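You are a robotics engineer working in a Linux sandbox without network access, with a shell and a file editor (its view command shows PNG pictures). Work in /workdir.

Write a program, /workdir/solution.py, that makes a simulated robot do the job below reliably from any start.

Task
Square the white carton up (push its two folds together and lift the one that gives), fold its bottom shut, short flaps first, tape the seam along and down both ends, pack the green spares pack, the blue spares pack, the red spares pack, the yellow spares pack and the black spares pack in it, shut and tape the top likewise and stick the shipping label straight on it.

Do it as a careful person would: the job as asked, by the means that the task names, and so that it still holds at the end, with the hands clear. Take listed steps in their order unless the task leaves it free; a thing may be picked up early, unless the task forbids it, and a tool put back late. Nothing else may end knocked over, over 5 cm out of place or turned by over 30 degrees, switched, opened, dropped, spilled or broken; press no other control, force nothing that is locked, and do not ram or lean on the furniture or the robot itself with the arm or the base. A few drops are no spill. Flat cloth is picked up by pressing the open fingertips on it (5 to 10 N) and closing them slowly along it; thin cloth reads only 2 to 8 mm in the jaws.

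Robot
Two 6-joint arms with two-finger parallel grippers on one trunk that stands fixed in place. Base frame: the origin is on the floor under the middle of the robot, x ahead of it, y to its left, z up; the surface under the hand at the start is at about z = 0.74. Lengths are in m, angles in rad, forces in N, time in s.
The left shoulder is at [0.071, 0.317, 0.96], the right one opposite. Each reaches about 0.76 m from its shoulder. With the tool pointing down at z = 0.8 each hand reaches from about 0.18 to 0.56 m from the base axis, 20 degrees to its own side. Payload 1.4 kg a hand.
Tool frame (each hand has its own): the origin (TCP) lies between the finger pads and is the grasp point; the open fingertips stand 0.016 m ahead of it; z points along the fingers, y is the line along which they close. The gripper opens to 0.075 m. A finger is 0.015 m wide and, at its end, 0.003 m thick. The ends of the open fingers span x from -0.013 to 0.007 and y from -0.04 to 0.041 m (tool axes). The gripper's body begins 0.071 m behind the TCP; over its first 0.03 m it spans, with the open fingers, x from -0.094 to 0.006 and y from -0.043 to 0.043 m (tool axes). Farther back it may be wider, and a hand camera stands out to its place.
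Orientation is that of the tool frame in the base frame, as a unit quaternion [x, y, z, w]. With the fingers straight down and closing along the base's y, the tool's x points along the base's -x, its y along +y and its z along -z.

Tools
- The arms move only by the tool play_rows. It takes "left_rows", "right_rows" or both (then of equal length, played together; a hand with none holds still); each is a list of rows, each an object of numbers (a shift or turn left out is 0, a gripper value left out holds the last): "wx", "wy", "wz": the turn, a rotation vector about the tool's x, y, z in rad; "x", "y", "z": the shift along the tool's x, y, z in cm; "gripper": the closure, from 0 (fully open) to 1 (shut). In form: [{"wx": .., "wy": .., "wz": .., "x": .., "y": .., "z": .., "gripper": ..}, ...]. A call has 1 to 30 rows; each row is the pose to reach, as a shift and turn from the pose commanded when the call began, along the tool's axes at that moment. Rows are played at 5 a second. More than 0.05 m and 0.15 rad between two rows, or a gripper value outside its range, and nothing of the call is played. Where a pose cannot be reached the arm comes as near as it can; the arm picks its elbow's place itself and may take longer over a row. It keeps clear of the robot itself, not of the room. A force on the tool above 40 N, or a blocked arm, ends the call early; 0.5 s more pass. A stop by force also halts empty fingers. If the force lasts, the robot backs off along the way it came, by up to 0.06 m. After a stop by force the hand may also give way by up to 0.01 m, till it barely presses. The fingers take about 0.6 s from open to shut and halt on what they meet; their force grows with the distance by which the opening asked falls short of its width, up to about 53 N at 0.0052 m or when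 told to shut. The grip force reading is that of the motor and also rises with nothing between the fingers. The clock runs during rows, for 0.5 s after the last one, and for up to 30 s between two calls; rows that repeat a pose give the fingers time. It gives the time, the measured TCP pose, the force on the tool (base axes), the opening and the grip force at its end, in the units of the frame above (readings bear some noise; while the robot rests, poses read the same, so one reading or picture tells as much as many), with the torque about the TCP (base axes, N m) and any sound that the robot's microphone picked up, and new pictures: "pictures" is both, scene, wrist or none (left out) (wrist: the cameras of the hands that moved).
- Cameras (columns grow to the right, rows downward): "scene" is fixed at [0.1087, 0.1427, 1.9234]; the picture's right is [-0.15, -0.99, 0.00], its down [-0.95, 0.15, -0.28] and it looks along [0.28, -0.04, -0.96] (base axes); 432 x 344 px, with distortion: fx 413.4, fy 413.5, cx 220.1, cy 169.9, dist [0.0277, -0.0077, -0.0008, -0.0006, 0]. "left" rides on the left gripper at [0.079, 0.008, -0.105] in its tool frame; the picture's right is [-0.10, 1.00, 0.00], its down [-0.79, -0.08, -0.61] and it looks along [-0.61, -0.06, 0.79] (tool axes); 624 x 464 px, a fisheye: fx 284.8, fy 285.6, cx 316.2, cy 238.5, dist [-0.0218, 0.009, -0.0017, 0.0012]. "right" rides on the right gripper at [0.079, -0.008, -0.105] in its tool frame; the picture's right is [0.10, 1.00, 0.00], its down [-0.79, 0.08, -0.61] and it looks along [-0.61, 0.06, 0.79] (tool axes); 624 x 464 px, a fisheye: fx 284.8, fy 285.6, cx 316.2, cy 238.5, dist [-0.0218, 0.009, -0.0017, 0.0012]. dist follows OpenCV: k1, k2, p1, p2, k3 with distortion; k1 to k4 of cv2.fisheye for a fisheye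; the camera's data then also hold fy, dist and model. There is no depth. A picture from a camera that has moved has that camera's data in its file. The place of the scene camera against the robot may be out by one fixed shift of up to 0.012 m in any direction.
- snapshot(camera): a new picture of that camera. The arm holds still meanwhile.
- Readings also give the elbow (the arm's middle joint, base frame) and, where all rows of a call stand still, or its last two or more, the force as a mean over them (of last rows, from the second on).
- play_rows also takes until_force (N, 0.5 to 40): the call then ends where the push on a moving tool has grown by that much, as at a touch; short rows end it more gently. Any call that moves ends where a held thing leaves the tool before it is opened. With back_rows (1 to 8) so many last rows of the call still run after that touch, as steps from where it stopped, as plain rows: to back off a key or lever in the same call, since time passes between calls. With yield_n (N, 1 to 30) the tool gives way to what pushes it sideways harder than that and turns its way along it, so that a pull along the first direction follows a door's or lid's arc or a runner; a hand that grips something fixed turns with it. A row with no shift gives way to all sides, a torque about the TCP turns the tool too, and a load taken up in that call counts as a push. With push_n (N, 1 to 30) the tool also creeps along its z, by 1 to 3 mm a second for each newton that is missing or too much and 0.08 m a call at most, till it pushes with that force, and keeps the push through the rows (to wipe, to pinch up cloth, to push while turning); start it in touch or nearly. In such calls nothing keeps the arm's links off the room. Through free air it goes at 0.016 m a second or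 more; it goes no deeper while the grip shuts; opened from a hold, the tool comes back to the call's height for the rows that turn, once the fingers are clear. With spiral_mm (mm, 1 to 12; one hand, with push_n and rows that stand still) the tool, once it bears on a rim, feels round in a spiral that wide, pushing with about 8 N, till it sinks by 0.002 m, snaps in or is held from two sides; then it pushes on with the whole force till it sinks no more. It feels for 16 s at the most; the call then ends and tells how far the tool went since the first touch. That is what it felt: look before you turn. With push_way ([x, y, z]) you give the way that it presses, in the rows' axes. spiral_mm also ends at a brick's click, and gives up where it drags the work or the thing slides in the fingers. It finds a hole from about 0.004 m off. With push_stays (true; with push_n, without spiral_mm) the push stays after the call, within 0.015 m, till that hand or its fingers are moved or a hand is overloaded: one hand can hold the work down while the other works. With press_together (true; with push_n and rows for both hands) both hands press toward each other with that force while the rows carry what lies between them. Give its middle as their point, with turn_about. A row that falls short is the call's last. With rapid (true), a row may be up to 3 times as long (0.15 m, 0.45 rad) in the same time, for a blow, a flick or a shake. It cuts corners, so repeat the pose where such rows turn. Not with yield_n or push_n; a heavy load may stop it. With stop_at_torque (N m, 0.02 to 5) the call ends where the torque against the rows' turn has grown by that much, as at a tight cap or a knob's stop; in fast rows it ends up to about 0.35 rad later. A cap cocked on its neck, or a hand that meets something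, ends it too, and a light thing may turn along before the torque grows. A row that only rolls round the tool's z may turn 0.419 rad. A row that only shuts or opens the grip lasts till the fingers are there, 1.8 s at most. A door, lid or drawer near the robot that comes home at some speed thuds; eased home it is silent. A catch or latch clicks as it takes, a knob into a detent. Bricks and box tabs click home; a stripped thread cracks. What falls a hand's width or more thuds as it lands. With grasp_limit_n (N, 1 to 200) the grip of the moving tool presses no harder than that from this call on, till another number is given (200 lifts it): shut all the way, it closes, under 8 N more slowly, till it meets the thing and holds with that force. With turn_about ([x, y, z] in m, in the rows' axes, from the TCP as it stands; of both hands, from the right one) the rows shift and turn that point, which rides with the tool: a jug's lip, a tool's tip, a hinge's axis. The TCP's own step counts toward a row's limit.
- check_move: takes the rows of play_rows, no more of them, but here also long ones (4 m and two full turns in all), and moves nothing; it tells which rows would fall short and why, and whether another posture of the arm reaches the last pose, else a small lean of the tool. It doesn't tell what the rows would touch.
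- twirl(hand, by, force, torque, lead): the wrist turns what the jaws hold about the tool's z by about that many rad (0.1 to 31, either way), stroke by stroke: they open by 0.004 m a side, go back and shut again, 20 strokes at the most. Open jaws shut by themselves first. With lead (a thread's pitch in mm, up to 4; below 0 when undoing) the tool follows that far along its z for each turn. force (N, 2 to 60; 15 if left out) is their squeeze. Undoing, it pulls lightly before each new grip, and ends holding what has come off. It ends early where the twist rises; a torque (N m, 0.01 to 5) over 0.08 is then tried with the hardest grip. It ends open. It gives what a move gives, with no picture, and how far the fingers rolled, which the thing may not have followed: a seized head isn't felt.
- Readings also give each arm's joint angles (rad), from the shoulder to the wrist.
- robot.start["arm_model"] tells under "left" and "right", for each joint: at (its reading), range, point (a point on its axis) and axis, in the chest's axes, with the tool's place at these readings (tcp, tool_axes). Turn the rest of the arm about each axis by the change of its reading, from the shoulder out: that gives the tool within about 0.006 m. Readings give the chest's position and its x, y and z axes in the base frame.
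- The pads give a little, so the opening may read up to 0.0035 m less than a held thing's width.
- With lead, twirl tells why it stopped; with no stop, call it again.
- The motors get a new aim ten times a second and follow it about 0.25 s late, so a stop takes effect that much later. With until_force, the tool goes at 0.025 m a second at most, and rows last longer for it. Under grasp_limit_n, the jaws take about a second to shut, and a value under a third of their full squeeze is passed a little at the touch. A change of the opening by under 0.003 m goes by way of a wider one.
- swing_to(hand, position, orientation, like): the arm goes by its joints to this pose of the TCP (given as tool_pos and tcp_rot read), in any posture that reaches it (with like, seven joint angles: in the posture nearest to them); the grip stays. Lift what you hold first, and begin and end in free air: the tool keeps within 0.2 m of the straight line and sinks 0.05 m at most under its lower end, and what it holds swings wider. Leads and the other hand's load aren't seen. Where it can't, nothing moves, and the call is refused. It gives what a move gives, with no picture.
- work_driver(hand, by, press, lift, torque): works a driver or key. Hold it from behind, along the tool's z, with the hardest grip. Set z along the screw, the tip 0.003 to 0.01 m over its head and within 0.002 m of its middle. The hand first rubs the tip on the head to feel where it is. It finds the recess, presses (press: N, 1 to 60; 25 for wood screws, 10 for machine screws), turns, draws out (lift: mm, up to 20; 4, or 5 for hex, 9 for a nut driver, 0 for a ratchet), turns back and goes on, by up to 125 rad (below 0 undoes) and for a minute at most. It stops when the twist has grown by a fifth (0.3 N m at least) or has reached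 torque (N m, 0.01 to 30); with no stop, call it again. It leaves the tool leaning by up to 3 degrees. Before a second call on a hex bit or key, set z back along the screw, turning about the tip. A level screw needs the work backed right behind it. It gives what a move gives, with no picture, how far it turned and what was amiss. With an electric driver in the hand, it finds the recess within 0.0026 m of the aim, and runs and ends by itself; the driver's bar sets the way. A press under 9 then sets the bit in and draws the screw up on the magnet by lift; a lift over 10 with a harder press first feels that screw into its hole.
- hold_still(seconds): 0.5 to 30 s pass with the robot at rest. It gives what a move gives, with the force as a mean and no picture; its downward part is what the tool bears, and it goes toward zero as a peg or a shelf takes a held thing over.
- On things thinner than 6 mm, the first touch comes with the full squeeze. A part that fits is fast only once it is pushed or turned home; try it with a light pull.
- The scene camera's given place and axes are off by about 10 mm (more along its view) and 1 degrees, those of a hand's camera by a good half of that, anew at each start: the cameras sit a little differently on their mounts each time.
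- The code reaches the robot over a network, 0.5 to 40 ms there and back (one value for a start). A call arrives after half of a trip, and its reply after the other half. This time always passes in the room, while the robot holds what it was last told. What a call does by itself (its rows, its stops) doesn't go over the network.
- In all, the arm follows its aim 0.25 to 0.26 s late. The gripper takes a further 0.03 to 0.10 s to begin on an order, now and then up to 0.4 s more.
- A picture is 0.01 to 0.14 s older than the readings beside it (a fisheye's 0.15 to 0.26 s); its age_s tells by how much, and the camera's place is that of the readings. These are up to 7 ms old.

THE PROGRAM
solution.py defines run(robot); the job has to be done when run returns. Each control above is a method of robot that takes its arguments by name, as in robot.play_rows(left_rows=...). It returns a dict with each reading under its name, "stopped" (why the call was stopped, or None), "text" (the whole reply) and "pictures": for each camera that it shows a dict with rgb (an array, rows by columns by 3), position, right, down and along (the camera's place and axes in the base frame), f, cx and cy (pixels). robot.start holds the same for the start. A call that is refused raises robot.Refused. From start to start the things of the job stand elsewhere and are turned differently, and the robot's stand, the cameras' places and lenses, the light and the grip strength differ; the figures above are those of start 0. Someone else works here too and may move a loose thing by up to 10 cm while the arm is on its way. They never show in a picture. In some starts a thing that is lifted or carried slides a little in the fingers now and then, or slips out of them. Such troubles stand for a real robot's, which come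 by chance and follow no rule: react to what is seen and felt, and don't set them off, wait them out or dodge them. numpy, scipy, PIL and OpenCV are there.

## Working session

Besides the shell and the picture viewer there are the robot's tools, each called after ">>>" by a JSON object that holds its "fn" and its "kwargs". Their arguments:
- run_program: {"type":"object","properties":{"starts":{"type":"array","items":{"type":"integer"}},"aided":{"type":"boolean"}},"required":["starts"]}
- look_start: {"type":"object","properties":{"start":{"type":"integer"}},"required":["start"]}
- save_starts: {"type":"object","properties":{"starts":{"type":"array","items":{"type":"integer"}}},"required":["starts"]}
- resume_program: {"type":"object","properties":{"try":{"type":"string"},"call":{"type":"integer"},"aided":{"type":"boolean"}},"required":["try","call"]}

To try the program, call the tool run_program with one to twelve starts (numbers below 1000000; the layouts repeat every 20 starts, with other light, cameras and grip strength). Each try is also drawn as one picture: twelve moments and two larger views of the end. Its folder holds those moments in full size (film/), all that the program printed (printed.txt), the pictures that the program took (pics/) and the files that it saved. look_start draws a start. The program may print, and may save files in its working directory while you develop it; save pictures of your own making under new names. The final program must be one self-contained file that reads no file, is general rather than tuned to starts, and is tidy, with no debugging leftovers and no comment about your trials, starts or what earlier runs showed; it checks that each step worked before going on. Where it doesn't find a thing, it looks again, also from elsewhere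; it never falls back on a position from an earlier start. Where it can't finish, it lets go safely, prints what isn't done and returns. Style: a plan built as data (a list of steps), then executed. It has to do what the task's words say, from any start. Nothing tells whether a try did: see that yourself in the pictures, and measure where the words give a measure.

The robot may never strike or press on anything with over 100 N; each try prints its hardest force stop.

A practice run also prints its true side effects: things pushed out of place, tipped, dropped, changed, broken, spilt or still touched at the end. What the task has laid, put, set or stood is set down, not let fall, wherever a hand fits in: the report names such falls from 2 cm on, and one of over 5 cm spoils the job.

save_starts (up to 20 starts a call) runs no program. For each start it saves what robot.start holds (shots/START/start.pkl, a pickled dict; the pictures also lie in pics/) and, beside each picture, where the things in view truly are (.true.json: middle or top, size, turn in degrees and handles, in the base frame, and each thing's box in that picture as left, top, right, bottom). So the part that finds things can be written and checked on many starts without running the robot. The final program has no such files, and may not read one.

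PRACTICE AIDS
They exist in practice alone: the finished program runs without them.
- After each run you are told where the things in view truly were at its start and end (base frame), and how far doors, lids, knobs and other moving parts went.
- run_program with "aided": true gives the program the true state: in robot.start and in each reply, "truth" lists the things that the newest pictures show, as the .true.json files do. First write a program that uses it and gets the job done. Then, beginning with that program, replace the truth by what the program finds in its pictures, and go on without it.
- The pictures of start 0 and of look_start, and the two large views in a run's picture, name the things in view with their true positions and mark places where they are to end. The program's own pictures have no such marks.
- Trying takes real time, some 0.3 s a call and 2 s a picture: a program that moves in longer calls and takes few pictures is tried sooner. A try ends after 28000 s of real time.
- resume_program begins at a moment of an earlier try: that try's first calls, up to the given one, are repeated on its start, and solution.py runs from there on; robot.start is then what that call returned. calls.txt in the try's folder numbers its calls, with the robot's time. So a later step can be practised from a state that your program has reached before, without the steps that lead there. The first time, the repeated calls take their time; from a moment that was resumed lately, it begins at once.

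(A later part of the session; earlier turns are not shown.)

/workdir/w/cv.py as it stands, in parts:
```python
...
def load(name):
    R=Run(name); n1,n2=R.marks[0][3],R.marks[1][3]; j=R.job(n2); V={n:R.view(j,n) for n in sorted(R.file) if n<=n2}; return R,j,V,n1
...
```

```bash
cd /workdir; cat src/i_layout.py src/j_job.py src/k_table.py
```

```text
from h_poses import *


class Knack:
    """A piece of hand work on the carton: keys(arm, carton, *style) gives its telling goals in one of its styles.

    raised names the flaps that stand up meanwhile; beside(carton) gives the goals of the tape gun meanwhile.
    """

    def __init__(self, hand, what, keys, styles=((),), width=0.0, raised=(), burden=NOTHING, beside=lambda carton: []):
        self.hand, self.what, self.keys, self.styles, self.raised, self.beside = hand, what, keys, list(styles), raised, beside
        self.shape = dict(width=width, burden=burden)


def clamp_knacks(*pitches):
    return [Knack(hand, "clamp the carton", lambda arm, carton: [clamping(arm, carton.middle, pitch, out) for pitch in pitches for out in (0, 0.04)],
                  width=0.06) for hand in SIDE]


def pinch_knack(flap, styles, raised):
    keys = lambda arm, carton, *style: [pinching(arm, carton.top, flap, style, *key) for key in ((81, 0), (81, 0.05), (40, 0), (0, 0), (0, 0.07))]
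    return Knack("left", f"pinch the {flap} flap", keys, styles, 0.01, raised)


def stow_knack(colour):
    return Knack("left", f"stow the {colour} pack", lambda arm, carton, grasp: stowing(carton, colour, grasp)[::-1], zip(pack_grasps(colour)),
                 PACKS[colour][1] + 0.008, tuple(FLAP_WAYS))


DAB_STYLES = sorted(product((0, 15, 30), (0, 20, -20), (0, -90, 90)), key=lambda style: np.abs(style) @ [1, 1, 0.3])
LABEL_STYLES = sorted(product((25, 35, 45), range(-75, 76, 15), (1, -1)), key=lambda style: 3 * style[0] + abs(style[1]))
SLEWS = [(0,), (10,), (-10,), (20,), (-20,), (30,)]
BACK = Knack("left", "back the carton", lambda arm, carton, slew: [backing(carton.frame, *key, slew) for key in ((0, 0.01, 0.05), (0, 0.01, 0), (65, 0, 0))], SLEWS)
PRY = Knack("right", "pry the carton", lambda arm, carton, slew: [prying(carton.frame, *key, slew) for key in ((2, 0.015, 0.05), (2, 0.015, 0), (75, 0, 0))], SLEWS)
LIFT_FOLD = Knack("right", "lift the fold", lambda arm, carton, slew: [bending(carton.frame, *key, slew) for key in ((20, 0.03, 0.03), (20, 0, 0), (65, 0, 0))],
                  SLEWS, 0.045)
SQUARE = [Knack("left", "back the carton", lambda arm, carton: [backing(carton.frame, 95, out, out) for out in (0, 0.04)]),
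          Knack("right", "bend the carton", lambda arm, carton: [bending(carton.frame, 65, 0.06, 0.04), bending(carton.frame, 129)], width=0.02)]
HOIST = [Knack(hand, "lift the carton", lambda arm, carton: [hoisting(arm, carton, up) for up in (0, 0.055)], width=0.05) for hand in SIDE]
FOLD = [Knack(hand, "fold a short flap", lambda arm, carton: [folding(arm, carton.top, *key) for key in ((0, 0.035), (60,), (124,))],
              raised=("far", "near")) for hand in SIDE]
SINK = Knack("right", "hold the short flaps", lambda arm, carton: [sinking(carton.top, up) for up in (0, 0.07)], width=JAWS)
PINCH = {"far": pinch_knack("far", product((0.102,), (45, 55, 35, 65), (1,)), ("near",)),
         "near": pinch_knack("near", product((0.11,), (80, 90, 70, 100), (-1, 1)), ())}
CREASE = Knack("right", "crease the flaps", lambda arm, carton: [creasing(arm, carton.top, flap, 85, off) for flap in PINCH for off in (0, 0.065)])
STRADDLE = Knack("left", "hold the seam", lambda arm, carton: [straddling(arm, carton.top, up) for up in (0, 0.06)], width=JAWS)
TAPE = Knack("right", "run the tape gun", lambda arm, carton: taping(carton.top, TAPE_START + TAPE_UP[2::5] + TAPE_ON + TAPE_EASE + TAPE_CUT),
             width=0.022, burden=GUN_IN_HAND)
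ANCHOR = Knack("left", "hold the carton down", lambda arm, carton, spot, style: [dabbing(arm, carton.top(spot), style, up) for up in (0, 0.03)],
               product([(x, y, SKIN) for x in (0, -0.05, 0.05) for y in (0.05, 0.02, -0.01)], DAB_STYLES),
               beside=lambda carton: taping(carton.top, TAPE_ON[-1:] + TAPE_DOWN[2::3]))
SEAL = [TAPE, PINCH["near"], PINCH["far"], STRADDLE, CREASE, SINK, *FOLD, ANCHOR]
STOW = {colour: stow_knack(colour) for colour in PACKS}

# Where the carton is worked on: its stance there, the work, and the places (x, y, yaw) to choose from.
STATIONS = {
    "square": ("tube", SQUARE + clamp_knacks(TURN_PITCH), ((0.42, 0.4, 0.44, 0.38), (0.04, 0, 0.08), (0,))),
    "turn": ("on flaps", clamp_knacks(TURN_PITCH + 90) + HOIST, ((0.42, 0.4, 0.44), (0, 0.04), (0,))),
    "bottom": ("on flaps", clamp_knacks(TURN_PITCH) + HOIST + SEAL, ((0.45, 0.43, 0.47, 0.41), (-0.06, -0.08, -0.04, -0.1, -0.02), (4, 0, 10))),
    "pack": ("upright", clamp_knacks(TURN_PITCH + 90) + HOIST + list(STOW.values()), ((0.42, 0.4, 0.44), (0.04, 0, 0.08), (0,))),
    "top": ("upright", HOIST + SEAL, ((0.47, 0.45, 0.49, 0.43), (-0.08, -0.06, -0.1, -0.04, -0.01), (4, 0, 10, -6))),
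}


class Layout:
    """Chooses where and in what style the work is done, and keeps the room for it free."""

    def __init__(self, planner):
        self.planner, self.rig, self.things = planner, planner.rig, planner.things
        self.stations, self.reserved = {}, NOTHING

    def fixtures(self):
        return {name: self.things[name] for name in ("table", "sheet", "feeder")}

    def try_knack(self, knack, carton, things, beat=-1.0):
        """The room that a knack has at a carton, its best style, and balls that outline the arm at it."""
        arm, shut = getattr(self.rig, knack.hand), Carton(carton.frame, carton.stance, shut=90)
        shut.flaps.update(dict.fromkeys(knack.raised, 0))
        shut.hollow = len(knack.raised) == 4
        partner = np.vstack([NOTHING] + [self.planner.posed(self.rig.right, goal, **TAPE.shape) for goal in knack.beside(carton)])
        keys = lambda *style: knack.keys(arm, carton, *style)
        room, style = self.planner.best(arm, knack.styles, keys, beat, touch=["carton"], things={**things, "carton": shut}, partner=partner, **knack.shape)
        return room, style, [] if style is None else [self.planner.posed(arm, goal, **knack.shape) for goal in keys(*style)]

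    def style(self, knack, carton=None):
        style = self.try_knack(knack, carton or self.things["carton"], self.things, TIGHT)[1]
        if style is None:
            raise Trouble(f"the {knack.hand} hand has no room to {knack.what}")
        return style

    def choose_station(self, name):
        stance, knacks, choices = STATIONS[name]
        fixed, least = self.fixtures(), 0.1 ** 2
        for x, y, yaw in product(*choices):
            carton = Carton(standing(x, y, rad(yaw)), stance)
            balls = [carton.frame.balls(carton.balls())]
            lack = min(box_gaps(balls[0], [box for thing in fixed.values() for box in thing.boxes()]).min() - ROOMY, 0) ** 2
            for knack in knacks:
                if lack < least:
                    room, _, outlines = self.try_knack(knack, carton, fixed, ROOMY - np.sqrt(least - lack) - 0.001)
                    lack, balls = lack + (ROOMY - room) ** 2, balls + outlines * (knack is not TAPE)
            if lack < least:
                least, self.stations[name], needed = lack - 1e-5, carton, balls
        if name not in self.stations:
            raise Trouble("the table has no room for the work")
        self.reserved = np.vstack([self.reserved] + needed)

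    def choose_stations(self):
        flat = self.things["carton"]
        self.stations, before = {}, flat.frame
        self.reserved = np.vstack([balls for knack in (BACK, PRY, LIFT_FOLD) for balls in self.try_knack(knack, flat, self.fixtures())[2]])
        for name in STATIONS:
            self.choose_station(name)
            carton = self.stations[name]
            self.reserved = np.vstack([self.reserved] + [before.toward(carton.frame, share).balls(carton.balls()) for share in (0, 0.33, 0.67)])
            before = carton.frame
        self.reserved = self.reserved[self.reserved[:, 2] - self.reserved[:, 3] < TABLE + 0.1]

    def spare(self, thing):
        """How far a thing is from the room that the work needs."""
        return box_gaps(self.reserved, thing.boxes()).min()

    def free_places(self, name, xs, ys, yaws, apart, spare):
        """Places on the table where a thing is clear of the others and of the work, the nearest first."""
        thing, table = self.things[name], self.things["table"].frame
        others, balls = [box for other in self.things if other != name for box in self.things[other].boxes()], thing.balls()
        for x, y, yaw in sorted(product(xs, ys, yaws), key=lambda place: np.hypot(*(thing.frame.p[:2] - place[:2]))):
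            frame = standing(x, y, rad(yaw))
            on_table = np.abs(table.local(frame(np.vstack(thing.solids[-3:])))[:, :2] - TABLE_SIZE / 2) < TABLE_SIZE / 2 - 0.02
            if on_table.all() and box_gaps(frame.balls(balls), others).min() > apart and self.spare(thing.moved(frame)) > spare:
                yield frame
from g_eyes import *
from i_layout import *

HOVER, LIFT = 0.075, 0.035


class Job:
    """What the steps work with: the arms, the eyes, what is known of the table, and picking and placing."""

    def __init__(self, robot):
        self.rig, self.things = Rig(robot), {}
        self.left, self.right = self.arms = self.rig.arms
        self.planner = Planner(self.rig, self.things)
        self.eyes, self.layout = Eyes(self.planner), Layout(self.planner)
        self.held, self.homes = {}, {}
        self.seam_held = self.retrying = False

    @property
    def carton(self):
        return self.things["carton"]

    def move(self, goals, **pace):
        self.rig.move(goals, **pace)

    def go(self, goals, **scene):
        self.planner.go(goals, **scene)

    def rest(self, *arms):
        goals = {arm: at_rest(arm) for arm in arms if not np.allclose(arm.goal.p, at_rest(arm).p)}
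        if goals:
            self.go(goals)

    def reached(self, within, *arms):
        return all(np.linalg.norm(arm.where(arm.goal.point) - arm.goal.spot) < within for arm in arms)

    def check_reached(self, what, within, *arms):
        if not self.reached(within, *arms):
            raise Trouble(what)

    def check_down(self, what, within, arm):
        if (arm.where(arm.goal.point) - arm.goal.spot)[2] > within:
            raise Trouble(what)

    def check_grip(self, arm, name, width):
        if abs(arm.width + 0.001 - width) > 0.005:
            raise Trouble(f"the {name} is not in the {arm.hand} hand")

    def usable(self, arm, name, frame, grasps, room=0.008, **more):
        """The grasps in which the hand can take or leave a thing at a place, with any more things about."""
        thing = self.things[name]
        others = {other: self.things[other] for other in self.things if other != name}
        gap = self.planner.gauge(arm, [name], {**others, **more}, (), width=min(thing.width + 0.024, JAWS))
        return (grasp for grasp in grasps if self.planner.rate(arm, [holding(frame, grasp, up) for up in (0, HOVER)], gap, room) > room)

    def take(self, arm, name, grasp):
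        thing = self.things[name]
        self.go({arm: holding(thing.frame, grasp, HOVER, closure_for(thing.width + 0.024))})
        self.eyes.confirm(arm, name)
        self.move({arm: [holding(thing.frame, grasp, up) for up in (LIFT, 0)]}, speed=0.08)
        self.rig.grip(1, arm)
        self.check_grip(arm, name, thing.width)
        self.homes.setdefault(name, thing.frame)
        self.held[arm] = name, self.things.pop(name), grasp
        balls = thing.balls()
        arm.load, arm.burden = (thing.weight, grasp.local(thing.centre)), np.c_[grasp.local(balls[:, :3]), balls[:, 3]]
        self.move({arm: holding(thing.frame, grasp, LIFT)}, speed=0.08)
        self.check_grip(arm, name, thing.width)

    def part_with(self, arm, frame):
        name, thing, _ = self.held.pop(arm)
        self.things[name], thing.frame = thing, frame
        arm.load, arm.burden = None, NOTHING

    def put(self, arm, frame=None):
        """Set down what the hand holds, at a place or where it was taken."""
        _, thing, grasp = self.held[arm]
        frame = frame or thing.frame
        self.go({arm: holding(frame, grasp, LIFT)}, speed=0.16)
        self.move({arm: holding(frame, grasp)}, speed=0.05)
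        self.part_with(arm, frame)
        self.rig.grip(closure_for(thing.width + 0.024), arm)
        self.move({arm: holding(frame, grasp, HOVER)}, speed=0.1)

    def carry(self, arm, name, places, grasps):
        """Carry a thing to the first of these places that can be reached with it; tells whether there is one."""
        grasps = list(self.usable(arm, name, self.things[name].frame, grasps))
        for frame in places if grasps else ():
            for grasp in self.usable(arm, name, frame, grasps):
                self.rest(self.rig.other(arm))
                self.take(arm, name, grasp)
                self.put(arm, frame)
                return True
        return False

    def let_go(self):
        """Back off whatever the hands touch, set down what they hold and go to rest."""
        self.seam_held = False
        for arm in self.arms:
            if arm in self.held and abs(arm.width - self.held[arm][1].width) > 0.006:
                grasp, (p, R) = self.held[arm][2], arm.pose()
                fallen = Frame(p, R @ grasp.R.T).then(-grasp.p)
                self.part_with(arm, standing(*fallen.p[:2], fallen.yaw))
            if arm not in self.held and self.planner.gauge(arm)(arm.q) < 0.01:
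                self.move({arm: Goal(*arm.pose(), grip=closure_for(arm.width + 0.008))}, rest=2)
                ways = [UP * 0.04 * up - arm.goal.R[:, 2] * 0.04 * back + Y * 0.04 * arm.side * out for up, back, out in product((1, 0), repeat=3)]
                way, = self.planner.best(arm, zip(ways), lambda way: [arm.goal.but(way)])[1]
                self.move({arm: arm.goal.but(way)}, speed=0.05)
        for arm in list(self.held):
            self.rest(self.rig.other(arm))
            self.put(arm)
        self.rest(*self.arms)
from j_job import *

# What is looked for at first: by which hand, and between which corners.
SOUGHT = {"sheet": ("left", (0.48, -0.3), (0.9, 0.45)), "feeder": ("right", (0.22, -0.68), (0.82, -0.05)),
          "gun": ("right", (0.12, -0.58), (0.6, 0)), **dict.fromkeys(PACKS, ("left", (0.12, -0.1), (0.85, 0.78))),
          "table": ("right", (0.08, -0.78), (0.38, -0.35))}


def calibrate(job):
    """Find the flat carton, and from many views of it how the arms and their cameras are off."""
    job.things["unseen"] = UNSEEN
    job.rest(*job.arms)
    for y, swing in ((0.05, 20), (0.15, 0), (-0.05, 40)):
        views = job.eyes.look(job.arms, np.array([0.42, y, TABLE]), 0.42, 55, swing)
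        match, frame = max((search([view], FLAT_PATTERN, (0.17, -0.25), (0.62, 0.35), rad(range(-42, 43, 6))) for view in views), key=lambda found: found[0])
        if match > 0.6:
            break
    else:
        raise Trouble("the flat carton is not to be seen")
    carton = Carton(frame.then(-Y * FLAT_MIDDLE))
    for arm in job.arms:
        job.rest(job.rig.other(arm))
        for goal in job.planner.varied_views(arm, frame(Y * 0.04 * arm.side), 7):
            job.go({arm: goal})
            views.append(job.eyes.view(arm))
    if job.eyes.calibrate(views, [carton], WIDE)[0] < 60 * len(views):
        raise Trouble("the views of the flat carton do not agree")
    job.things["carton"], job.first_views = carton, views


def survey(job):
    """Find everything else on the table, and refine the calibration on all of it."""
    makers = {"table": make_table, "sheet": make_sheet, "feeder": make_feeder, "gun": make_gun}
    views, found = list(job.first_views), {}
    for arm, (x, y) in product(job.arms[::-1], ((0.55, 0.3), (0.4, 0.45))):
        job.rest(job.rig.other(arm))
        views += job.eyes.look([arm], np.array([x, y * arm.side, TABLE]), 0.38, 65)
    for name, (hand, low, high) in SOUGHT.items():
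        found[name] = make_pack(name) if name in PACKS else makers[name]()
        if name == "table":
            high = high[0], min(high[1], found["feeder"].frame.p[1] - 0.06, found["gun"].frame.p[1] - 0.12)
        targets = list(product((0.7, 0.3), repeat=2))
        while not job.eyes.spot(found[name], views, low, high):
            if not targets:
                raise Trouble(f"the {name} is not to be seen")
            arm = getattr(job, hand)
            job.rest(job.rig.other(arm))
            views += job.eyes.look([arm], np.r_[low + np.subtract(high, low) * targets.pop(), TABLE], 0.38, 60)
    job.things.update(found)
    del job.things["unseen"]
    job.rest(job.left)
    views += job.eyes.find(job.right, "feeder")
    job.eyes.calibrate(views, [thing for thing in job.things.values() if thing.outlines], CLOSE)
    job.layout.choose_stations()


def park_gun(job):
    """Lay the tape gun aside, turned so that it can be taken up for taping."""
    arm = job.right
    for spare in (0.035, 0.02, 0.01):
        places = job.layout.free_places("gun", np.arange(0.18, 0.62, 0.02), np.arange(-0.6, -0.1, 0.02), range(-150, 151, 10), spare, spare)
        if job.carry(arm, "gun", (frame for frame in places if any(job.usable(arm, "gun", frame, [TAPING_GRASP], 0.015))), CARRY_GRASPS):
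            return
    raise Trouble("there is no place to lay the tape gun aside")


def stowing_grasps(job, colour, carton):
    """The grasps in which a pack goes to its berth, the roomiest first."""
    arm, knack, walls = job.left, STOW[colour], Carton(carton.frame, "upright")
    walls.hollow = True
    gap = job.planner.gauge(arm, ["carton"], {**job.layout.fixtures(), "carton": walls}, (), **knack.shape)
    rated = [(job.planner.rate(arm, knack.keys(arm, carton, grasp), gap, 0.005), grasp) for grasp, in knack.styles]
    return [grasp for room, grasp in sorted(rated, key=lambda pair: -min(pair[0], 0.012)) if room > 0.005]


def draw_near(job, colour):
    """Slide a pack that cannot be grasped where it lies toward the robot, under the fingertips."""
    arm, pack = job.left, job.things[colour]
    job.eyes.find(arm, colour)
    others, balls = [box for name, thing in job.things.items() if name != colour for box in thing.boxes()], pack.balls()
    frame, homeward = pack.frame, unit((arm_base(arm.hand) - pack.frame.p) * [1, 1, 0])
    spot = frame(UP * PACKS[colour][2]) + homeward * (pack.width / 2 - 0.014)

    def worth(shift):
        gap = min(box_gaps(Frame(frame.p + shift * share, frame.R).balls(balls), others).min() for share in np.linspace(0.2, 1, 5))
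        graspable = any(job.usable(arm, colour, Frame(frame.p + shift, frame.R), pack_grasps(colour, FAR_TILTS), 0.02))
        return min(gap, 0.015), graspable, shift @ homeward - np.linalg.norm(shift) * (1.5 if graspable else 0)

    shift = max((rz(rad(bearing)) @ homeward * length for bearing in range(-60, 61, 15) for length in (0.04, 0.07, 0.1, 0.14)), key=worth)
    style = job.planner.choose(arm, f"reach the {colour} pack", product(range(15, 41, 5), (0,), (0, 100, -100)),
                               lambda *style: [dabbing(arm, spot + shift * k, style, up) for k in (0, 1) for up in (0, 0.03)], touch=[colour], width=0.015)
    start, end = (dabbing(arm, spot + shift * k, style, 0, 6) for k in (0, 1))
    pull = start.push + 3 * unit(shift)
    job.go({arm: dabbing(arm, spot, style, 0.03, grip=1 if style[2] else 0.8)})
    job.move({arm: [dabbing(arm, spot, style), start, start.but(push=pull), end.but(push=pull), end,
                    dabbing(arm, spot + shift, style), dabbing(arm, spot + shift, style, 0.03)]}, speed=0.05)
    pack.frame = Frame(frame.p + shift, frame.R)
    job.eyes.find(arm, colour)


def pack_places(job, colour, grasps, spare, carton):
    """Free places from which a pack can be taken in one of these grasps while the carton stands open."""
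    places = job.layout.free_places(colour, np.arange(0.18, 0.66, 0.025), np.arange(0.1, 0.76, 0.025), range(0, 180, 30), 0.03, spare)
    return (frame for frame in places if any(job.usable(job.left, colour, frame, grasps, 0.018, open_carton=carton)))


def make_room(job):
    """Bring each pack to where it is out of the way and within reach."""
    arm, carton = job.left, job.layout.stations["pack"]
    for _ in range(4):
        amiss = [colour for colour in PACKS if job.layout.spare(job.things[colour]) < 0.012
                 or not any(job.usable(arm, colour, job.things[colour].frame, pack_grasps(colour, FAR_TILTS), 0.012, open_carton=carton))]
        if not amiss:
            return
        for colour in sorted(amiss, key=lambda colour: np.linalg.norm(job.things[colour].frame.p - arm_base(arm.hand))):
            grasps = pack_grasps(colour, FAR_TILTS)
            if not any(job.usable(arm, colour, job.things[colour].frame, grasps)):
                draw_near(job, colour)
            places = chain(*(pack_places(job, colour, wanted, 0.022, carton) for wanted in (stowing_grasps(job, colour, carton)[:4], grasps[:8])))
            job.carry(arm, colour, places, grasps)
    raise Trouble("the packs cannot be got out of the way")


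def stow(job, colour):
    """Set a pack down in the open carton."""
    arm, pack = job.left, job.things[colour]
    job.rest(job.right)
    grasps = stowing_grasps(job, colour, job.carton)
    if not any(job.usable(arm, colour, pack.frame, grasps + pack_grasps(colour, FAR_TILTS))):
        draw_near(job, colour)
    if not any(job.usable(arm, colour, pack.frame, grasps)):
        job.carry(arm, colour, pack_places(job, colour, grasps[:4], -1, job.carton), pack_grasps(colour, FAR_TILTS))
    grasp = next(job.usable(arm, colour, pack.frame, grasps), None)
    if grasp is None:
        raise Trouble(f"the {colour} pack cannot be taken up for packing")
    job.take(arm, colour, grasp)
    job.eyes.find_carton([job.right])
    job.rest(job.right)
    above, *down = stowing(job.carton, colour, grasp)
    job.go({arm: above}, speed=0.16)
    job.move({arm: down}, speed=0.07)
    job.check_grip(arm, colour, pack.width)
    job.check_down(f"the {colour} pack does not go down to its berth", 0.012, arm)
    job.part_with(arm, pack.frame)
    del job.things[colour]
    job.move({arm: arm.goal.but(grip=closure_for(pack.width + 0.008))}, rest=3)
    job.move({arm: above}, speed=0.1)


def return_gun(job):
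    if not job.carry(job.right, "gun", [job.homes["gun"]], CARRY_GRASPS):
        raise Trouble("the tape gun's place cannot be reached")
    job.eyes.confirm(job.right, "gun")
```

```bash
cd /workdir; cat src/l_carton.py src/n_run.py src/dev2.py src/dev.py; cat w/dry2.py
```

```text
from k_table import *

CLAMP = 8


def find_tube(job):
    """Find the carton at whatever slant its end walls have; gives that slant."""
    frame = job.carton.frame
    job.eyes.find_carton(others=[Carton(frame)] + [Carton(frame, "tube", slant) for slant in range(10, 106, 5)])
    return job.carton.slant


def back_up(job, slew, right_goal):
    """Set the left fingertips beside their fold, just over the table as they feel it; gives that height."""
    left, frame, slant = job.left, job.carton.frame, job.carton.slant
    job.eyes.confirm_carton(*job.arms)
    job.move({left: [backing(frame, slant, 0.008, 0, slew, push=-UP * force) for force in (0, 6)], job.right: right_goal}, speed=0.05, rest=1)
    level = left.where(left.goal.point)[2] - TABLE + 0.0025
    if level > 0.009:
        raise Trouble("the left fingertips have not got down beside the fold")
    job.move({left: backing(frame, slant, 0.008, level, slew)})
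    return level


def squeeze(job, pose, frame, level, slews, way):
    """Push the two folds toward each other, through a list of slants and forces."""
    pushes = [(slant, unit([0, 0.12, 0.004] - lifted_fold(slant)) * force) for slant, force in way]
    job.move({job.left: [backing(frame, slant, 0, level + 0.007 * ramp(slant, 40, 65), slews[0], push=-Y * push[1]) for slant, push in pushes],
              job.right: [pose(frame, slant, 0, 0, slews[1], push=push) for slant, push in pushes]}, speed=0.04)


def pry_open(job):
    """Push the folds of the flat carton together till the right one gives, and lift it."""
    left, right = job.arms
    first = find_tube(job)
    if first >= 15:
        return
    frame = job.carton.frame
    slews = [job.layout.style(knack, Carton(frame))[0] for knack in (BACK, PRY)]
    job.go({left: backing(frame, first, 0.008, 0.05, slews[0], grip=1), right: prying(frame, 2, 0.015, 0.05, slews[1], grip=1)})
    level = back_up(job, slews[0], prying(frame, 2, 0.015, 0, slews[1]))
    for way in ([(2, 2), (2, 6)], [(5, 14), (5, 25)], [(8, 24), (15, 18), (25, 12), (40, 8), (60, 6)]):
        squeeze(job, prying, frame, level, slews, way)
    gave = job.reached(0.022, right)
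    if gave:
        squeeze(job, prying, frame, level, slews, [(75, 5)])
        job.rig.wait(CREASE_TIME / 2)
    squeeze(job, prying, frame, level, slews, [(55, 4), (40, 4), (25, 2), (10, 0)])
    job.move({left: backing(frame, 10, 0.015, 0.03, slews[0]), right: prying(frame, 10, 0.025, 0.01, slews[1])}, speed=0.05)
    if not gave:
        raise Trouble("the fold does not give")
    job.things["carton"] = Carton(frame, "tube", 25)


def square_up(job):
    """Open the carton and bend it past square, so that it springs back to square."""
    left, right = job.arms
    pry_open(job)
    first = find_tube(job) - 3
    frame = job.carton.frame
    slews = [job.layout.style(knack, Carton(frame))[0] for knack in (BACK, LIFT_FOLD)]
    job.go({left: backing(frame, first, 0.008, 0.05, slews[0], grip=1), right: bending(frame, first, 0.03, 0.03, slews[1], grip=0.4)})
    level = back_up(job, slews[0], bending(frame, first, 0, 0, slews[1]))
    job.rig.grip(0.72, right)
    squeeze(job, bending, frame, level, slews, [(slant, 5) for slant in np.linspace(first, max(first, 65), 4)])
    frame = job.layout.stations["square"].frame
    job.things["carton"] = Carton(frame, "tube", 100)
    squeeze(job, bending, frame, level, (0, 0), [(80, 4), (95, 4)])
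    job.move({right: bending(frame, 100, push=[0, 2, -8])}, speed=0.04)
    job.check_reached("the lifted fold is not between the right fingers", 0.009, right)
    job.move({left: backing(frame, 95, 0.04, 0.04)})
    job.rest(left)
    job.move({right: [bending(frame, slant, push=[0, 2, -8]) for slant in (115, 125)]}, speed=0.06)
    job.rig.wait(CREASE_TIME + 1)
    job.move({right: [bending(frame, slant, 0.015, 0.02) for slant in (130, 115, 105, 95, 85, 75, 65)] + [bending(frame, 65, 0.06, 0.04)]}, speed=0.04)
    if abs(find_tube(job) - 90) > 6:
        raise Trouble("the carton does not stay square")


def clamp(job, pitch):
    middle = job.carton.middle
    job.go({arm: clamping(arm, middle, pitch, 0.04, grip=0.2) for arm in job.arms})
    job.eyes.confirm_carton(*job.arms)
    job.move({arm: [clamping(arm, middle, pitch, 0, force) for force in (0, CLAMP)] for arm in job.arms}, speed=0.04)


def unclamp(job, carton, pitch):
    job.things["carton"] = carton
    job.move({arm: [clamping(arm, carton.middle, pitch, 0, CLAMP), clamping(arm, carton.middle, pitch, 0.04)] for arm in job.arms}, speed=0.04)


def locate(job, *others):
    """Find the carton as it should be or as one of the others; till its bottom is taped it may be out of square."""
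    carton = job.carton
    if carton.stance == "on flaps" and len(carton.raised()) == 4:
        others += tuple(carton.but(slant=90 + skew, frame=carton.frame.then(R=rz(-rad(skew)))) for skew in (5, -5, 10, -10, 16, -16))
    return job.eyes.find_carton(others=others)


def tip_over(job, stance, station):
    """Lift the carton between both hands and give it a quarter turn forward."""
    start, end = job.carton, Carton(job.layout.stations[station].frame, stance)
    if job.retrying:
        locate(job, end)
        start = job.carton
    if start.stance == stance:
        return
    corners = start.middle.local(start.frame(start.solids[0]))
    clamp(job, TURN_PITCH)
    way = []
    for share in np.linspace(0, 1, 7):
        height = 0.012 - (corners @ ry(share * np.pi / 2)[2]).min()
        way.append((start.frame.toward(end.frame, share).then(UP * height), TURN_PITCH + 90 * share))
    job.move({arm: [clamping(arm, middle, pitch, 0, CLAMP) for middle, pitch in way] for arm in job.arms}, speed=0.1, spin=0.45)
    unclamp(job, end, TURN_PITCH + 90)
    locate(job, start.but(frame=end.frame))
    if job.carton.stance != stance:
        raise Trouble("the carton has not turned over")


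def shift(job, station):
    """Carry the open carton by its short flaps to another place, which also sets it square."""
    if job.retrying:
        locate(job)
    start = job.carton
    end = start.but(frame=job.layout.stations[station].frame, slant=90)
    job.go({arm: hoisting(arm, start, 0.055, grip=0.35) for arm in job.arms})
    job.eyes.confirm_carton(*job.arms)
    job.move({arm: hoisting(arm, start) for arm in job.arms}, speed=0.08)
    job.rig.grip(1, *job.arms)
    if min(arm.width for arm in job.arms) < 0.001:
        raise Trouble("a short flap is not between the fingers")
    job.things["carton"] = end
    job.move({arm: [hoisting(arm, carton, 0.01, push=UP) for carton in (start, end)] + [hoisting(arm, end)] for arm in job.arms}, speed=0.06)
    job.rig.grip(0.6, *job.arms)
    job.move({arm: hoisting(arm, end, 0.055) for arm in job.arms}, speed=0.1)
    locate(job)
    if abs(job.carton.slant - 90) > 6 or np.linalg.norm(job.carton.frame(Y * HALF_LENGTH) - end.frame(Y * HALF_LENGTH)) > 0.02:
        raise Trouble("the carton does not stand square at its place")


def fold_short_flaps(job, bend):
    """Bend both short flaps in past level, so that they spring back to about level."""
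    top = job.carton.top
    job.go({arm: folding(arm, top, 0, 0.035, grip=1) for arm in job.arms})
    job.move({arm: [folding(arm, top, 0, 0.015)] + [folding(arm, top, angle, 0, 2) for angle in (*range(15, 121, 15), bend)] for arm in job.arms}, speed=0.04)
    job.check_reached("the short flaps do not give", 0.015, *job.arms)
    job.rig.wait(CREASE_TIME)
    job.move({arm: [folding(arm, top, angle) for angle in range(115, 39, -15)] + [folding(arm, top, 35, 0.035)] for arm in job.arms}, speed=0.04)
    job.carton.flaps.update(left=SPRING * bend, right=SPRING * bend)
    job.eyes.find_carton()


def fold_long_flaps(job):
    """Fold and crease the long flaps, and leave the left hand holding them shut."""
    left, right = job.arms
    carton, top = job.carton, job.carton.top
    for flap, knack in PINCH.items():
        style, rests_at = job.layout.style(knack), carton.flaps[flap]
        pinch = lambda *where, **more: pinching(left, top, flap, style, *where, **more)
        if flap == "far":
            job.go({right: sinking(top, 0.07, grip=0), left: pinch(rests_at, 0.07, grip=0.3)})
            job.move({right: [sinking(top), sinking(top, 0, 4)]}, speed=0.08)
        else:
            job.go({left: pinch(rests_at, 0.07, grip=0.3)})
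        job.move({left: pinch(rests_at)}, speed=0.08)
        job.rig.grip(1, left)
        if left.width < 0.001:
            raise Trouble(f"the {flap} flap is not in the left hand")
        job.move({left: [pinch(angle) for angle in np.linspace(rests_at, 58, 4)[1:]]}, speed=0.05)
        if flap == "far":
            job.move({right: sinking(top, 0.07)}, speed=0.08)
            job.move({right: creasing(right, top, flap, 80, 0.05, grip=1), left: pinch(58, push=-2 * UP)}, by_joints=True, speed=0.1)
        else:
            job.move({right: creasing(right, top, "far", 90, 0.065)}, speed=0.08)
        job.move({right: creasing(right, top, flap, 80, 0.045), left: pinch(81, push=-2 * UP)}, speed=0.08)
        job.move({right: [creasing(right, top, flap, 80, 0.005), creasing(right, top, flap, 80, 0, 6)]}, speed=0.06)
        job.move({left: pinch(80, 0, 0.003, grip=0.85)}, rest=2)
        job.move({left: pinch(80, 0.05, 0.003)}, speed=0.08)
        job.move({right: creasing(right, top, flap, 90, 0, 12)}, speed=0.05)
        carton.flaps[flap] = SPRING * 90
        job.check_down(f"the {flap} flap does not lie flat", 0.01, right)
    job.go({left: straddling(left, top, 0.065, grip=0)})
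    job.move({left: [straddling(left, top, up, force) for up, force in ((0.035, 0), (0.02, 7), (0, 12))]}, speed=0.04)
    job.move({left: straddling(left, top, 0, 22), right: creasing(right, top, "near", 90, 0.04)}, speed=0.05)
    job.check_down("the long flaps do not stay shut", 0.005, left)
    carton.flaps = dict.fromkeys(FLAP_WAYS, 90)
    job.seam_held = True


def tape_seam(job):
    """Run the tape gun up the right end, along the seam and down the left end, while the left hand holds the carton."""
    left, right = job.arms
    job.eyes.find_carton([right])
    top = job.carton.top
    spot, style = job.layout.style(ANCHOR)
    job.take(right, "gun", TAPING_GRASP)
    job.go({right: taping(top, TAPE_START)[0]}, speed=0.16, rest=2)
    job.move({right: taping(top, TAPE_STICK)}, speed=0.04, rest=3)
    job.move({right: taping(top, TAPE_UP)}, speed=0.03)
    job.move({left: [straddling(left, top, 0.03), straddling(left, top, 0.04, out=0.14)]}, speed=0.08)
    job.seam_held = False
    swept = np.vstack([job.planner.posed(right, goal) for goal in taping(top, [(0.08, 0.014, lean, 0, 0) for lean in range(30, -61, -15)])])
    waiting = lambda x, y, z: [dabbing(left, np.array([x, y, z]), style, grip=1)]
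    job.go({left: waiting(*job.planner.choose(left, "wait", product((0.4, 0.33, 0.26), (0.35, 0.45, 0.55), (1.0, 0.94)), waiting, partner=swept))[0]})
    job.move({right: taping(top, TAPE_ON)}, speed=0.05)
    job.go({left: dabbing(left, top(spot), style, 0.03)})
    job.move({left: [dabbing(left, top(spot), style), dabbing(left, top(spot), style, 0, 18)]}, speed=0.04)
    job.move({right: taping(top, TAPE_DOWN + TAPE_EASE)}, speed=0.02)
    job.move({left: dabbing(left, top(spot), style, 0.03)}, speed=0.04)
    swept = np.vstack([job.planner.posed(right, goal) for goal in taping(top, TAPE_EASE + TAPE_CUT)])
    job.go({left: waiting(*job.planner.choose(left, "wait", product((0.4, 0.33, 0.26), (0.35, 0.45, 0.55), (1.0, 0.94)), waiting, partner=swept))[0]})
    job.move({right: taping(top, TAPE_CUT)}, speed=0.05)
    job.put(right)
    job.eyes.find_carton()
from l_carton import *

PLAN = [
    ("find the carton", calibrate),
    ("find the other things", survey),
    ("lay the tape gun ready", park_gun),
    ("move the packs out of the way", make_room),
    ("square the carton up", square_up),
    ("turn the carton bottom up", tip_over, "on flaps", "turn"),
    ("move the carton to where its bottom is shut", shift, "bottom"),
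    ("fold the short bottom flaps", fold_short_flaps, 132),
    ("fold the long bottom flaps", fold_long_flaps),
    ("tape the bottom", tape_seam),
    ("lay the carton on its side", tip_over, "on side", "pack"),
    ("stand the carton on its bottom", tip_over, "upright", "pack"),
    *[(f"pack the {colour} spares pack", stow, colour) for colour in PACKS],
    ("move the carton to where its top is shut", shift, "top"),
    ("fold the short top flaps", fold_short_flaps, 124),
    ("fold the long top flaps", fold_long_flaps),
    ("tape the top", tape_seam),
]
"""development runner: runs steps of PLAN with logging, checkpoints for resume"""
from n_run import *
from dev import Spy,sys,time,pickle,glob,os,traceback
import copy as cp, g_eyes, b_rig, io
def key(r): return np.r_[r['clock']*.0002,r['left_tool_pos'],r['right_tool_pos'],r['left_gripper_width'],r['right_gripper_width']]
def freeze(job):
    r,l,v=job.rig.robot,job.rig.last,job.__dict__.pop('first_views',None); job.rig.robot=job.rig.last=None
    b=pickle.dumps(job); job.rig.robot,job.rig.last,job.first_views=r,l,v; return b
def diff(f,p,yaw,per=360): return '(%+.0f %+.0f %+.1f)'%(*(1000*(f.p[:2]-np.array(p)[:2])),wrap(np.degrees(f.yaw)-yaw,per))
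LOG=io.StringIO()
def log(*a): print(*a,file=LOG)
def where(): return next((f'{f.name}:{f.lineno}' for f in traceback.extract_stack()[::-1] if os.path.basename(f.filename)[:2] in('k_','l_','m_','j_') and f.name not in('move','go')),'')
def instrument(S):
    if hasattr(Rig,'_play'): return
    Rig._play,Eyes._misfit,search0,fit0=Rig.play,Eyes.misfit,g_eyes.search,g_eyes.fit
    def play(g,paths,**k):
        try: g._play(paths,**k)
        finally:
            r=g.last; log(f'#{g.robot.n} t={r["clock"]:.0f} {where()}',*[f'{a.hand[0].upper()} e{((a.where(a.goal.point)-a.goal.spot)*1000).round().astype(int)} F{np.round(r[a.hand+"_contact_force"]).astype(int)} w{a.width*1000:.1f} m{a.margin(a.goal):.2f}' for a in paths],r.get('heard',''),r['stopped'] or '')
    def misfit(e,v,c): m=e._misfit(v,c); log(f'   #{e.rig.robot.n} misfit {m:.3f}',c.stance,c.slant,c.frame.p[:2],'%.1f'%np.degrees(c.frame.yaw)); return m
    def search(*a): r=search0(*a); log('   search %.2f'%r[0],a[1][0][0]); return r
    def fit(v,t,re,*a): r=fit0(v,t,re,*a); LOG.write(f'   fit {r} {len(v)}'+'\n'*(re is CLOSE or len(v)>5)); return r
    Rig.play,Eyes.misfit,g_eyes.search,g_eyes.fit=play,misfit,search,fit
def state(S,job):
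    T=S.T; o=''
    for n,t in job.things.items():
        if n in PACKS and n in T: o+=n[:3]+diff(t.frame,T[n]['centre'],T[n]['yaw'],180)
        if n=='gun' and 'handles' in T.get('red tape gun',{}): o+=' gun'+diff(t.frame,T['red tape gun']['handles'][0],T['red tape gun']['yaw'])
        if n=='feeder' and 'shipping label' in T: o+=' lab'+diff(t.frame,T['shipping label']['centre'],T['shipping label']['yaw']+90)
        if n=='carton' and t.stance in('on flaps','upright') and 'inside' in T: o+=' box'+diff(t.frame,T['inside']['top'],T['inside']['yaw']+90,180)
    return o+' '+' '.join(''.join(w[0] for w in n.split())+f"={t['now']:.0f}" for n,t in sorted(T.items()) if 'now' in t and t['n']>=S.n-3)
def runner(until=99,extra=None,attempts=1,skip=()):
    def run(robot):
        S=Spy(robot); S.say=log; instrument(S); marks=[]; first=0
        if robot.start.get('clock',0)>0:
            best=(9,None)
            for f in sorted(glob.glob('/workdir/runs/*/job.pkl'))[-40:]:
                for k,*a in pickle.load(open(f,'rb')):
                    d=np.abs(k-key(robot.start)).max()
                    if d<=best[0]: best=(d,a)
            if best[0]>.003: print('NO MATCH',best[0])
            first,b,S.n,T=best[1]; job=pickle.loads(b); S.T={**T,**S.T}; job.rig.robot=S; job.rig.note(robot.start)
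            if 'carton' in job.things and job.carton.stance=='flat': job.carton.slant=2
            first=[s[0] for s in PLAN].index(first)+1
        else: job=Job(S); job.rig.last=robot.start
        try:
            for i,(what,action,*args) in list(enumerate(PLAN))[first:until]:
                if i in skip: continue
                for k in range(attempts):
                    job.retrying=k>0
                    try: action(job,*args); break
                    except Trouble as e:
                        if k==attempts-1: raise
                        print('TROUBLE',S.n,what,e); log('TROUBLE',e); job.let_go()
                marks.append((key(job.rig.last),what,freeze(job),S.n,dict(S.T)))
                log(f'== {i} {what}',state(S,job)); print(f'{i}#{S.n}',end=' ')
            if extra: extra(S,job)
        except Exception: print('\n',[f'{f.name}:{f.lineno}' for f in traceback.extract_tb(sys.exc_info()[2])][1:],repr(sys.exc_info()[1])[:200])
        finally:
            pickle.dump(marks,open('job.pkl','wb')); pickle.dump(S.log,open('log.pkl','wb')); open('trace.txt','w').write(LOG.getvalue()); print('t',job.rig.last['clock'],'real',round(time.time()-S.t0))
    return run
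from b_rig import *
import sys,time,pickle,glob,os,traceback,copy
np.set_printoptions(precision=3,suppress=True,linewidth=200)
class Spy:
    """wraps robot: logs and keeps truth"""
    def __init__(s,robot):
        s.r=robot; s.start=robot.start; s.Refused=robot.Refused; s.T={}; s.n=0; s.log=[]; s.upd(robot.start); s.t0=time.time()
    def upd(s,r):
        for t in r.get('truth',[]):
            n=t['name'].replace('white carton ','')
            if n=='spares pack': n={0.09:'green',0.085:'blue',0.075:'red',0.062:'yellow',0.06:'black'}.get(max(t['size']),n)
            t['n']=s.n; s.T[n]=t
    def __getattr__(s,name):
        if name.startswith('__'): raise AttributeError(name)
        def f(**kw):
            r=getattr(s.r,name)(**kw); s.n+=1; s.upd(r)
            s.log.append((s.n,name,kw,{k:v for k,v in r.items() if k not in('pictures',)}))
            for k in r:
                if 'out of reach' in k: s.__dict__.get('say',print)(f'  #{s.n}',k,r[k])
            return r
        return f
    def ang(s,only=''):
        o=''
        for n,t in sorted(s.T.items()):
            if 'now' in t and t['n']==s.n and (only in n or 'wall' in n): o+=' '+''.join(w[0] for w in n.split())+f"={t['now']:.0f}"
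        return o
    def show(s,*names):
        for n in names:
            t=s.T.get(n)
            if t: print('   ',n,{k:v for k,v in t.items() if k in('centre','top','yaw','tilt','pivot','axis','now')},'' if t['n']==s.n else 'STALE')
def st(g,tag='',arms=None):
    for a in arms or g.arms:
        G=a.goal; print(f'#{g.robot.n} t={g.last["clock"]} {tag} {a.hand[0]}',a.where(G.point),'err',((a.where(G.point)-G.spot)*1000).round(1),np.degrees(rotvec(a.pose()[1]@G.R.T)).round(1),'F',g.last[a.hand+'_contact_force'],'w',a.width,'m %.2f'%a.margin(G))
def tip(spot,R,**k): return Goal(spot,R,TIP,**k)
def session(fn):
    """decorator: builds spy and rig, restores the arms on resume, saves logs"""
    def run(robot):
        S=Spy(robot); marks=[]
        key=lambda r:np.r_[r['clock']*.002,r['left_tool_pos'],r['right_tool_pos'],r['left_gripper_width'],r['right_gripper_width']]
        if robot.start.get('clock',0)>0:
            best=(9,None)
            for f in sorted(glob.glob('/workdir/runs/*/arms.pkl'))[-60:]:
                for k,*a in pickle.load(open(f,'rb')):
                    d=np.abs(k-key(robot.start)).max()
                    if d<=best[0]: best=(d,a)
            if best[0]>.003: print('NO AIM',best[0])
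            g=Rig.__new__(Rig); g.robot=S; g.arms,S.n,T=best[1]; S.T={**T,**S.T}; g.left,g.right=g.arms; g.note(robot.start)
        else:
            g=Rig(S); g.last=robot.start
            for k,e in pickle.load(open('/workdir/w/errors.pkl','rb')):
                if np.abs(k-robot.start['pictures']['scene']['position']).max()<1e-4:
                    for a in g.arms: a.errors=e[a.hand]; a.goal=Goal(*a.pose())
        def w(*a,_f=g.play,**k):
            try: _f(*a,**k)
            finally: marks.append((key(g.last),copy.deepcopy(g.arms),S.n,dict(S.T)))
        g.play=w; g.snap=lambda *c:[S.snapshot(camera=x) for x in c]
        try: fn(S,g)
        except Exception: print([f'{f.name}:{f.lineno}' for f in traceback.extract_tb(sys.exc_info()[2])],repr(sys.exc_info()[1])[:200])
        finally:
            pickle.dump(marks,open('arms.pkl','wb')); pickle.dump(S.log,open('log.pkl','wb')); print('real',round(time.time()-S.t0))
    return run
"""dry run of the whole plan on surveyed layouts: dry2.py [-v] layouts..."""
import sys; sys.path[:0]=['/workdir/src','/workdir/w']
import os; os.environ['OMP_NUM_THREADS']=os.environ['OPENBLAS_NUM_THREADS']='1'
from dev2 import *
class Echo:
    class Refused(Exception): pass
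    def __init__(s,start): s.start=start; s.r=dict(start); s.n=0
    def play_rows(s,**kw):
        for h in SIDE:
            for w in kw.get(h+'_rows',[]):
                rows=kw[h+'_rows']
                if 'gripper' in w:
                    t=[f.f_locals['thing'].width for f,_ in traceback.walk_stack(sys._getframe()) if f.f_code.co_name=='take']
                    s.r[h+'_gripper_width']=max(opening(w['gripper']),t[0] if t else .002)
        s.r['clock']+=len(rows)/5+.5; s.n+=1; return dict(s.r,stopped=None,heard='rip, snap')
    def swing_to(s,**k): return dict(s.r,stopped=None)
    def hold_still(s,seconds): s.r["clock"]+=seconds; return dict(s.r,stopped=None)
def read(a,r):
    if not hasattr(a,'aim'): return read0(a,r)
    a.q=a.aim; a.width=r[a.hand+'_gripper_width']
read0=Arm.read; Arm.read=read
Eyes.view=lambda e,a:None; Eyes.spot=lambda *a,**k:True; Eyes.misfit=lambda *a:0; Eyes.match_carton=lambda e,v,c,s:(99+(c.slant==90),c)
for n,v in(('tape_shows',1),('label_shows',1),('in_hand',None)): setattr(Eyes,n,lambda *a,v=v,**k:v)
play0=Rig.play
def play(g,paths,**k):
    P=J.planner
    for a,path in paths.items():
        hard=TRUNK+[b for n,t in J.things.items() if n!='carton' and not(where().split(':')[0] in('take','put','draw_near','take_label','stow') and np.linalg.norm(t.frame.p[:2]-path[-1].p[:2])<.07+.1*('draw' in where())) for b in t.boxes()]
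        for i,G in list(enumerate(path))[::-2]:
            o=g.other(a); B=P.posed(a,G); C=Carton(J.carton.frame,J.carton.stance,shut=90) if 'carton' in J.things else None
            for kind,v,lim in(('m',a.margin(G),.04),('hit',box_gaps(B[2:],hard).min(),.008),('arms',ball_gaps(B,P.posed(o,paths[o][i] if o in paths else None)).min(),.006),('table',(np.delete(B[:44],FINGERS,0)@[0,0,1,-1]).min()-TABLE,.008)):
                k_=(where(),a.hand[0]*(kind!='arms'),kind)
                if v<low.get(k_,lim): low[k_]=round(float(v),3)
    play0(g,paths,**k)
Rig.play=play
def setup(i):
    global J,low
    L=pickle.load(open('/workdir/w/layouts.pkl','rb'))[i]; E=Echo(pickle.load(open(f'/workdir/shots/{i}/start.pkl','rb'))); J=Job(E); low={}
    for n,p in L.items(): J.things[n]=t=Carton(None) if n=='carton' else make_pack(n) if n in PACKS else globals()['make_'+n](); t.frame=standing(*p)
    return J,E
def draw(J):
    im=np.full((450,750,3),255,np.uint8); px=lambda p:np.int32(np.c_[(.8-p[:,1])*500,(.95-p[:,0])*500])
    for b,c in zip(J.layout.reserved,px(J.layout.reserved)): cv2.circle(im,c.tolist(),int(b[3]*500),(230,230,230),-1)
    cv2.polylines(im,[cv2.convexHull(px(J.things['table'].frame(block([*TABLE_SIZE,0],[*TABLE_SIZE/2,0]))))],1,(0,150,0))
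    col={'green':(0,160,0),'blue':(255,0,0),'red':(0,0,255),'yellow':(0,200,200),'gun':(0,100,255)}
    for n,t in J.things.items():
        for f,w in((t.frame,2),(J.first[n],1)):
            for s in (Carton(None) if n=='carton' and w==1 else t).solids: cv2.polylines(im,[cv2.convexHull(px(f(s)))],1,col.get(n,(0,0,0)),w)
    return im
def one(i):
    J,E=setup(i); o=f'{i}:'; t0=time.time(); J.first={n:t.frame for n,t in J.things.items()}; what='stations'; im=None
    try:
        J.rest(*J.arms); J.layout.choose_stations(); o+=' '.join(f'{n[0]}({c.frame.p[0]:.2f},{c.frame.p[1]:.2f},{np.degrees(c.frame.yaw):.0f})' for n,c in J.layout.stations.items())+f' {time.time()-t0:.0f}s'
        for k,(what,action,*args) in list(enumerate(PLAN))[2:]:
            t=time.time(); c=E.r['clock']; action(J,*args)
            if '-v' in sys.argv or time.time()-t>15: o+=f' [{k} {time.time()-t:.0f}s sim {E.r["clock"]-c:.0f}]'
            if action is make_room: im=draw(J)
        o+=' DONE'
    except Exception as e: o+=f'\n   FAIL {what}: {e!r} '+str([f'{f.name}:{f.lineno}' for f in traceback.extract_tb(sys.exc_info()[2])][1:5])
    cv2.imwrite(f'/tmp/lay{i:02d}.png',draw(J) if im is None else im)
    return o+f' sim {E.r["clock"]:.0f} calls {E.n} cpu {time.time()-t0:.0f}\n   '+'; '.join(f'{" ".join(k)} {v}' for k,v in low.items())
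if __name__=='__main__':
    from multiprocessing import Pool
    ids=[int(a) for a in sys.argv[1:] if a[0]!='-'] or sorted(pickle.load(open('/workdir/w/layouts.pkl','rb')))
    for r in Pool(2).imap(one,ids): print(r,flush=True)
```

```bash
cd /workdir; cat w/ed.py; cat w/tw.py; python - <<'E'
import pickle,glob
n=0
for f in sorted(glob.glob('runs/*/log.pkl'))[::-1]:
    for k,name,kw,r in pickle.load(open(f,'rb')):
        if any('out of reach' in x for x in r) and n<6:
            n+=1
            print(f,k,{h:len(v) for h,v in kw.items() if 'rows' in h},[ (x,r[x]) for x in r if 'out of reach' in x])
E
```

```text
def sub(p,*pairs):
    p='/workdir/src/'+p+'.py' if '/' not in p else p
    s=open(p).read()
    for a,b in zip(pairs[::2],pairs[1::2]):
        if '...' in a and a not in s:
            h,t=a.split('...'); assert s.count(h)==1,(p,h,s.count(h)); i=s.index(h); j=s.index(t,i+len(h))+len(t) if t else len(s); s=s[:i]+b+s[j:]
        else:
            assert s.count(a)==1,(p,a,s.count(a)); s=s.replace(a,b)
    open(p,'w').write(s)
"""trace with truth of walls: tw.py run from to [names]"""
import sys,pickle,glob,re
d=sorted(glob.glob(f'/workdir/runs/{sys.argv[1]}*'))[-1]
L=pickle.load(open(d+'/log.pkl','rb')); tr={}
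for l in open(d+'/trace.txt'):
    m=re.match(r'#(\d+) t=(.*)',l)
    if m: tr[int(m[1])]=re.sub(r'\[ +','[',re.sub(' +',' ',m[2]))[:150]
only=sys.argv[4] if len(sys.argv)>4 else ''
last={}
for n,nm,kw,r in L:
    if int(sys.argv[2])<=n<=int(sys.argv[3]):
        T={t['name'].replace('white carton ',''):t for t in r.get('truth',[])}
        now={''.join(w[0] for w in k.split()):'%.0f'%abs(t['now']) for k,t in sorted(T.items()) if 'now' in t and only in k}
        if 'inside' in T: now['in']='%s %.0f'%(T['inside']['top'],T['inside']['yaw']+90)
        ch={k:v for k,v in now.items() if last.get(k)!=v}; last.update(now)
        if n in tr or ch: print(n,tr.get(n,nm),'|',*[f'{k}={v}' for k,v in ch.items()])
runs/076_start33/log.pkl 232 {'left_rows': 6} [('left hand out of reach, approached as far as the arm can', 'row 5 (row 5: the arm would meet the other arm; short by 0.02 m and 0.07 rad)')]
runs/076_start33/log.pkl 254 {'left_rows': 8, 'right_rows': 8} [('left hand out of reach, approached as far as the arm can', 'row 8 (row 8: joint 6 at its end (1 is at the shoulder); short by 0.008 m and 0.035 rad)')]
runs/015_start19/log.pkl 7 {'right_rows': 23} [('right hand out of reach, approached as far as the arm can', 'row 19 (row 19: joint 6 at its end (1 is at the shoulder); short by 0.012 m and 0.105 rad)')]
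runs/015_start19/log.pkl 8 {'right_rows': 30} [('right hand out of reach, approached as far as the arm can', 'row 30 (row 30: joint 6 at its end (1 is at the shoulder); short by 0.011 m and 0.175 rad)')]
runs/015_start19/log.pkl 9 {'right_rows': 9} [('right hand out of reach, approached as far as the arm can', 'row 1 (row 1: joint 6 at its end (1 is at the shoulder); short by 0.007 m and 0.14 rad)')]
runs/015_start19/log.pkl 21 {'right_rows': 5} [('right hand out of reach, approached as far as the arm can', 'row 3 (row 3: joint 6 at its end (1 is at the shoulder); short by 0.01 m and 0.017 rad)')]
```

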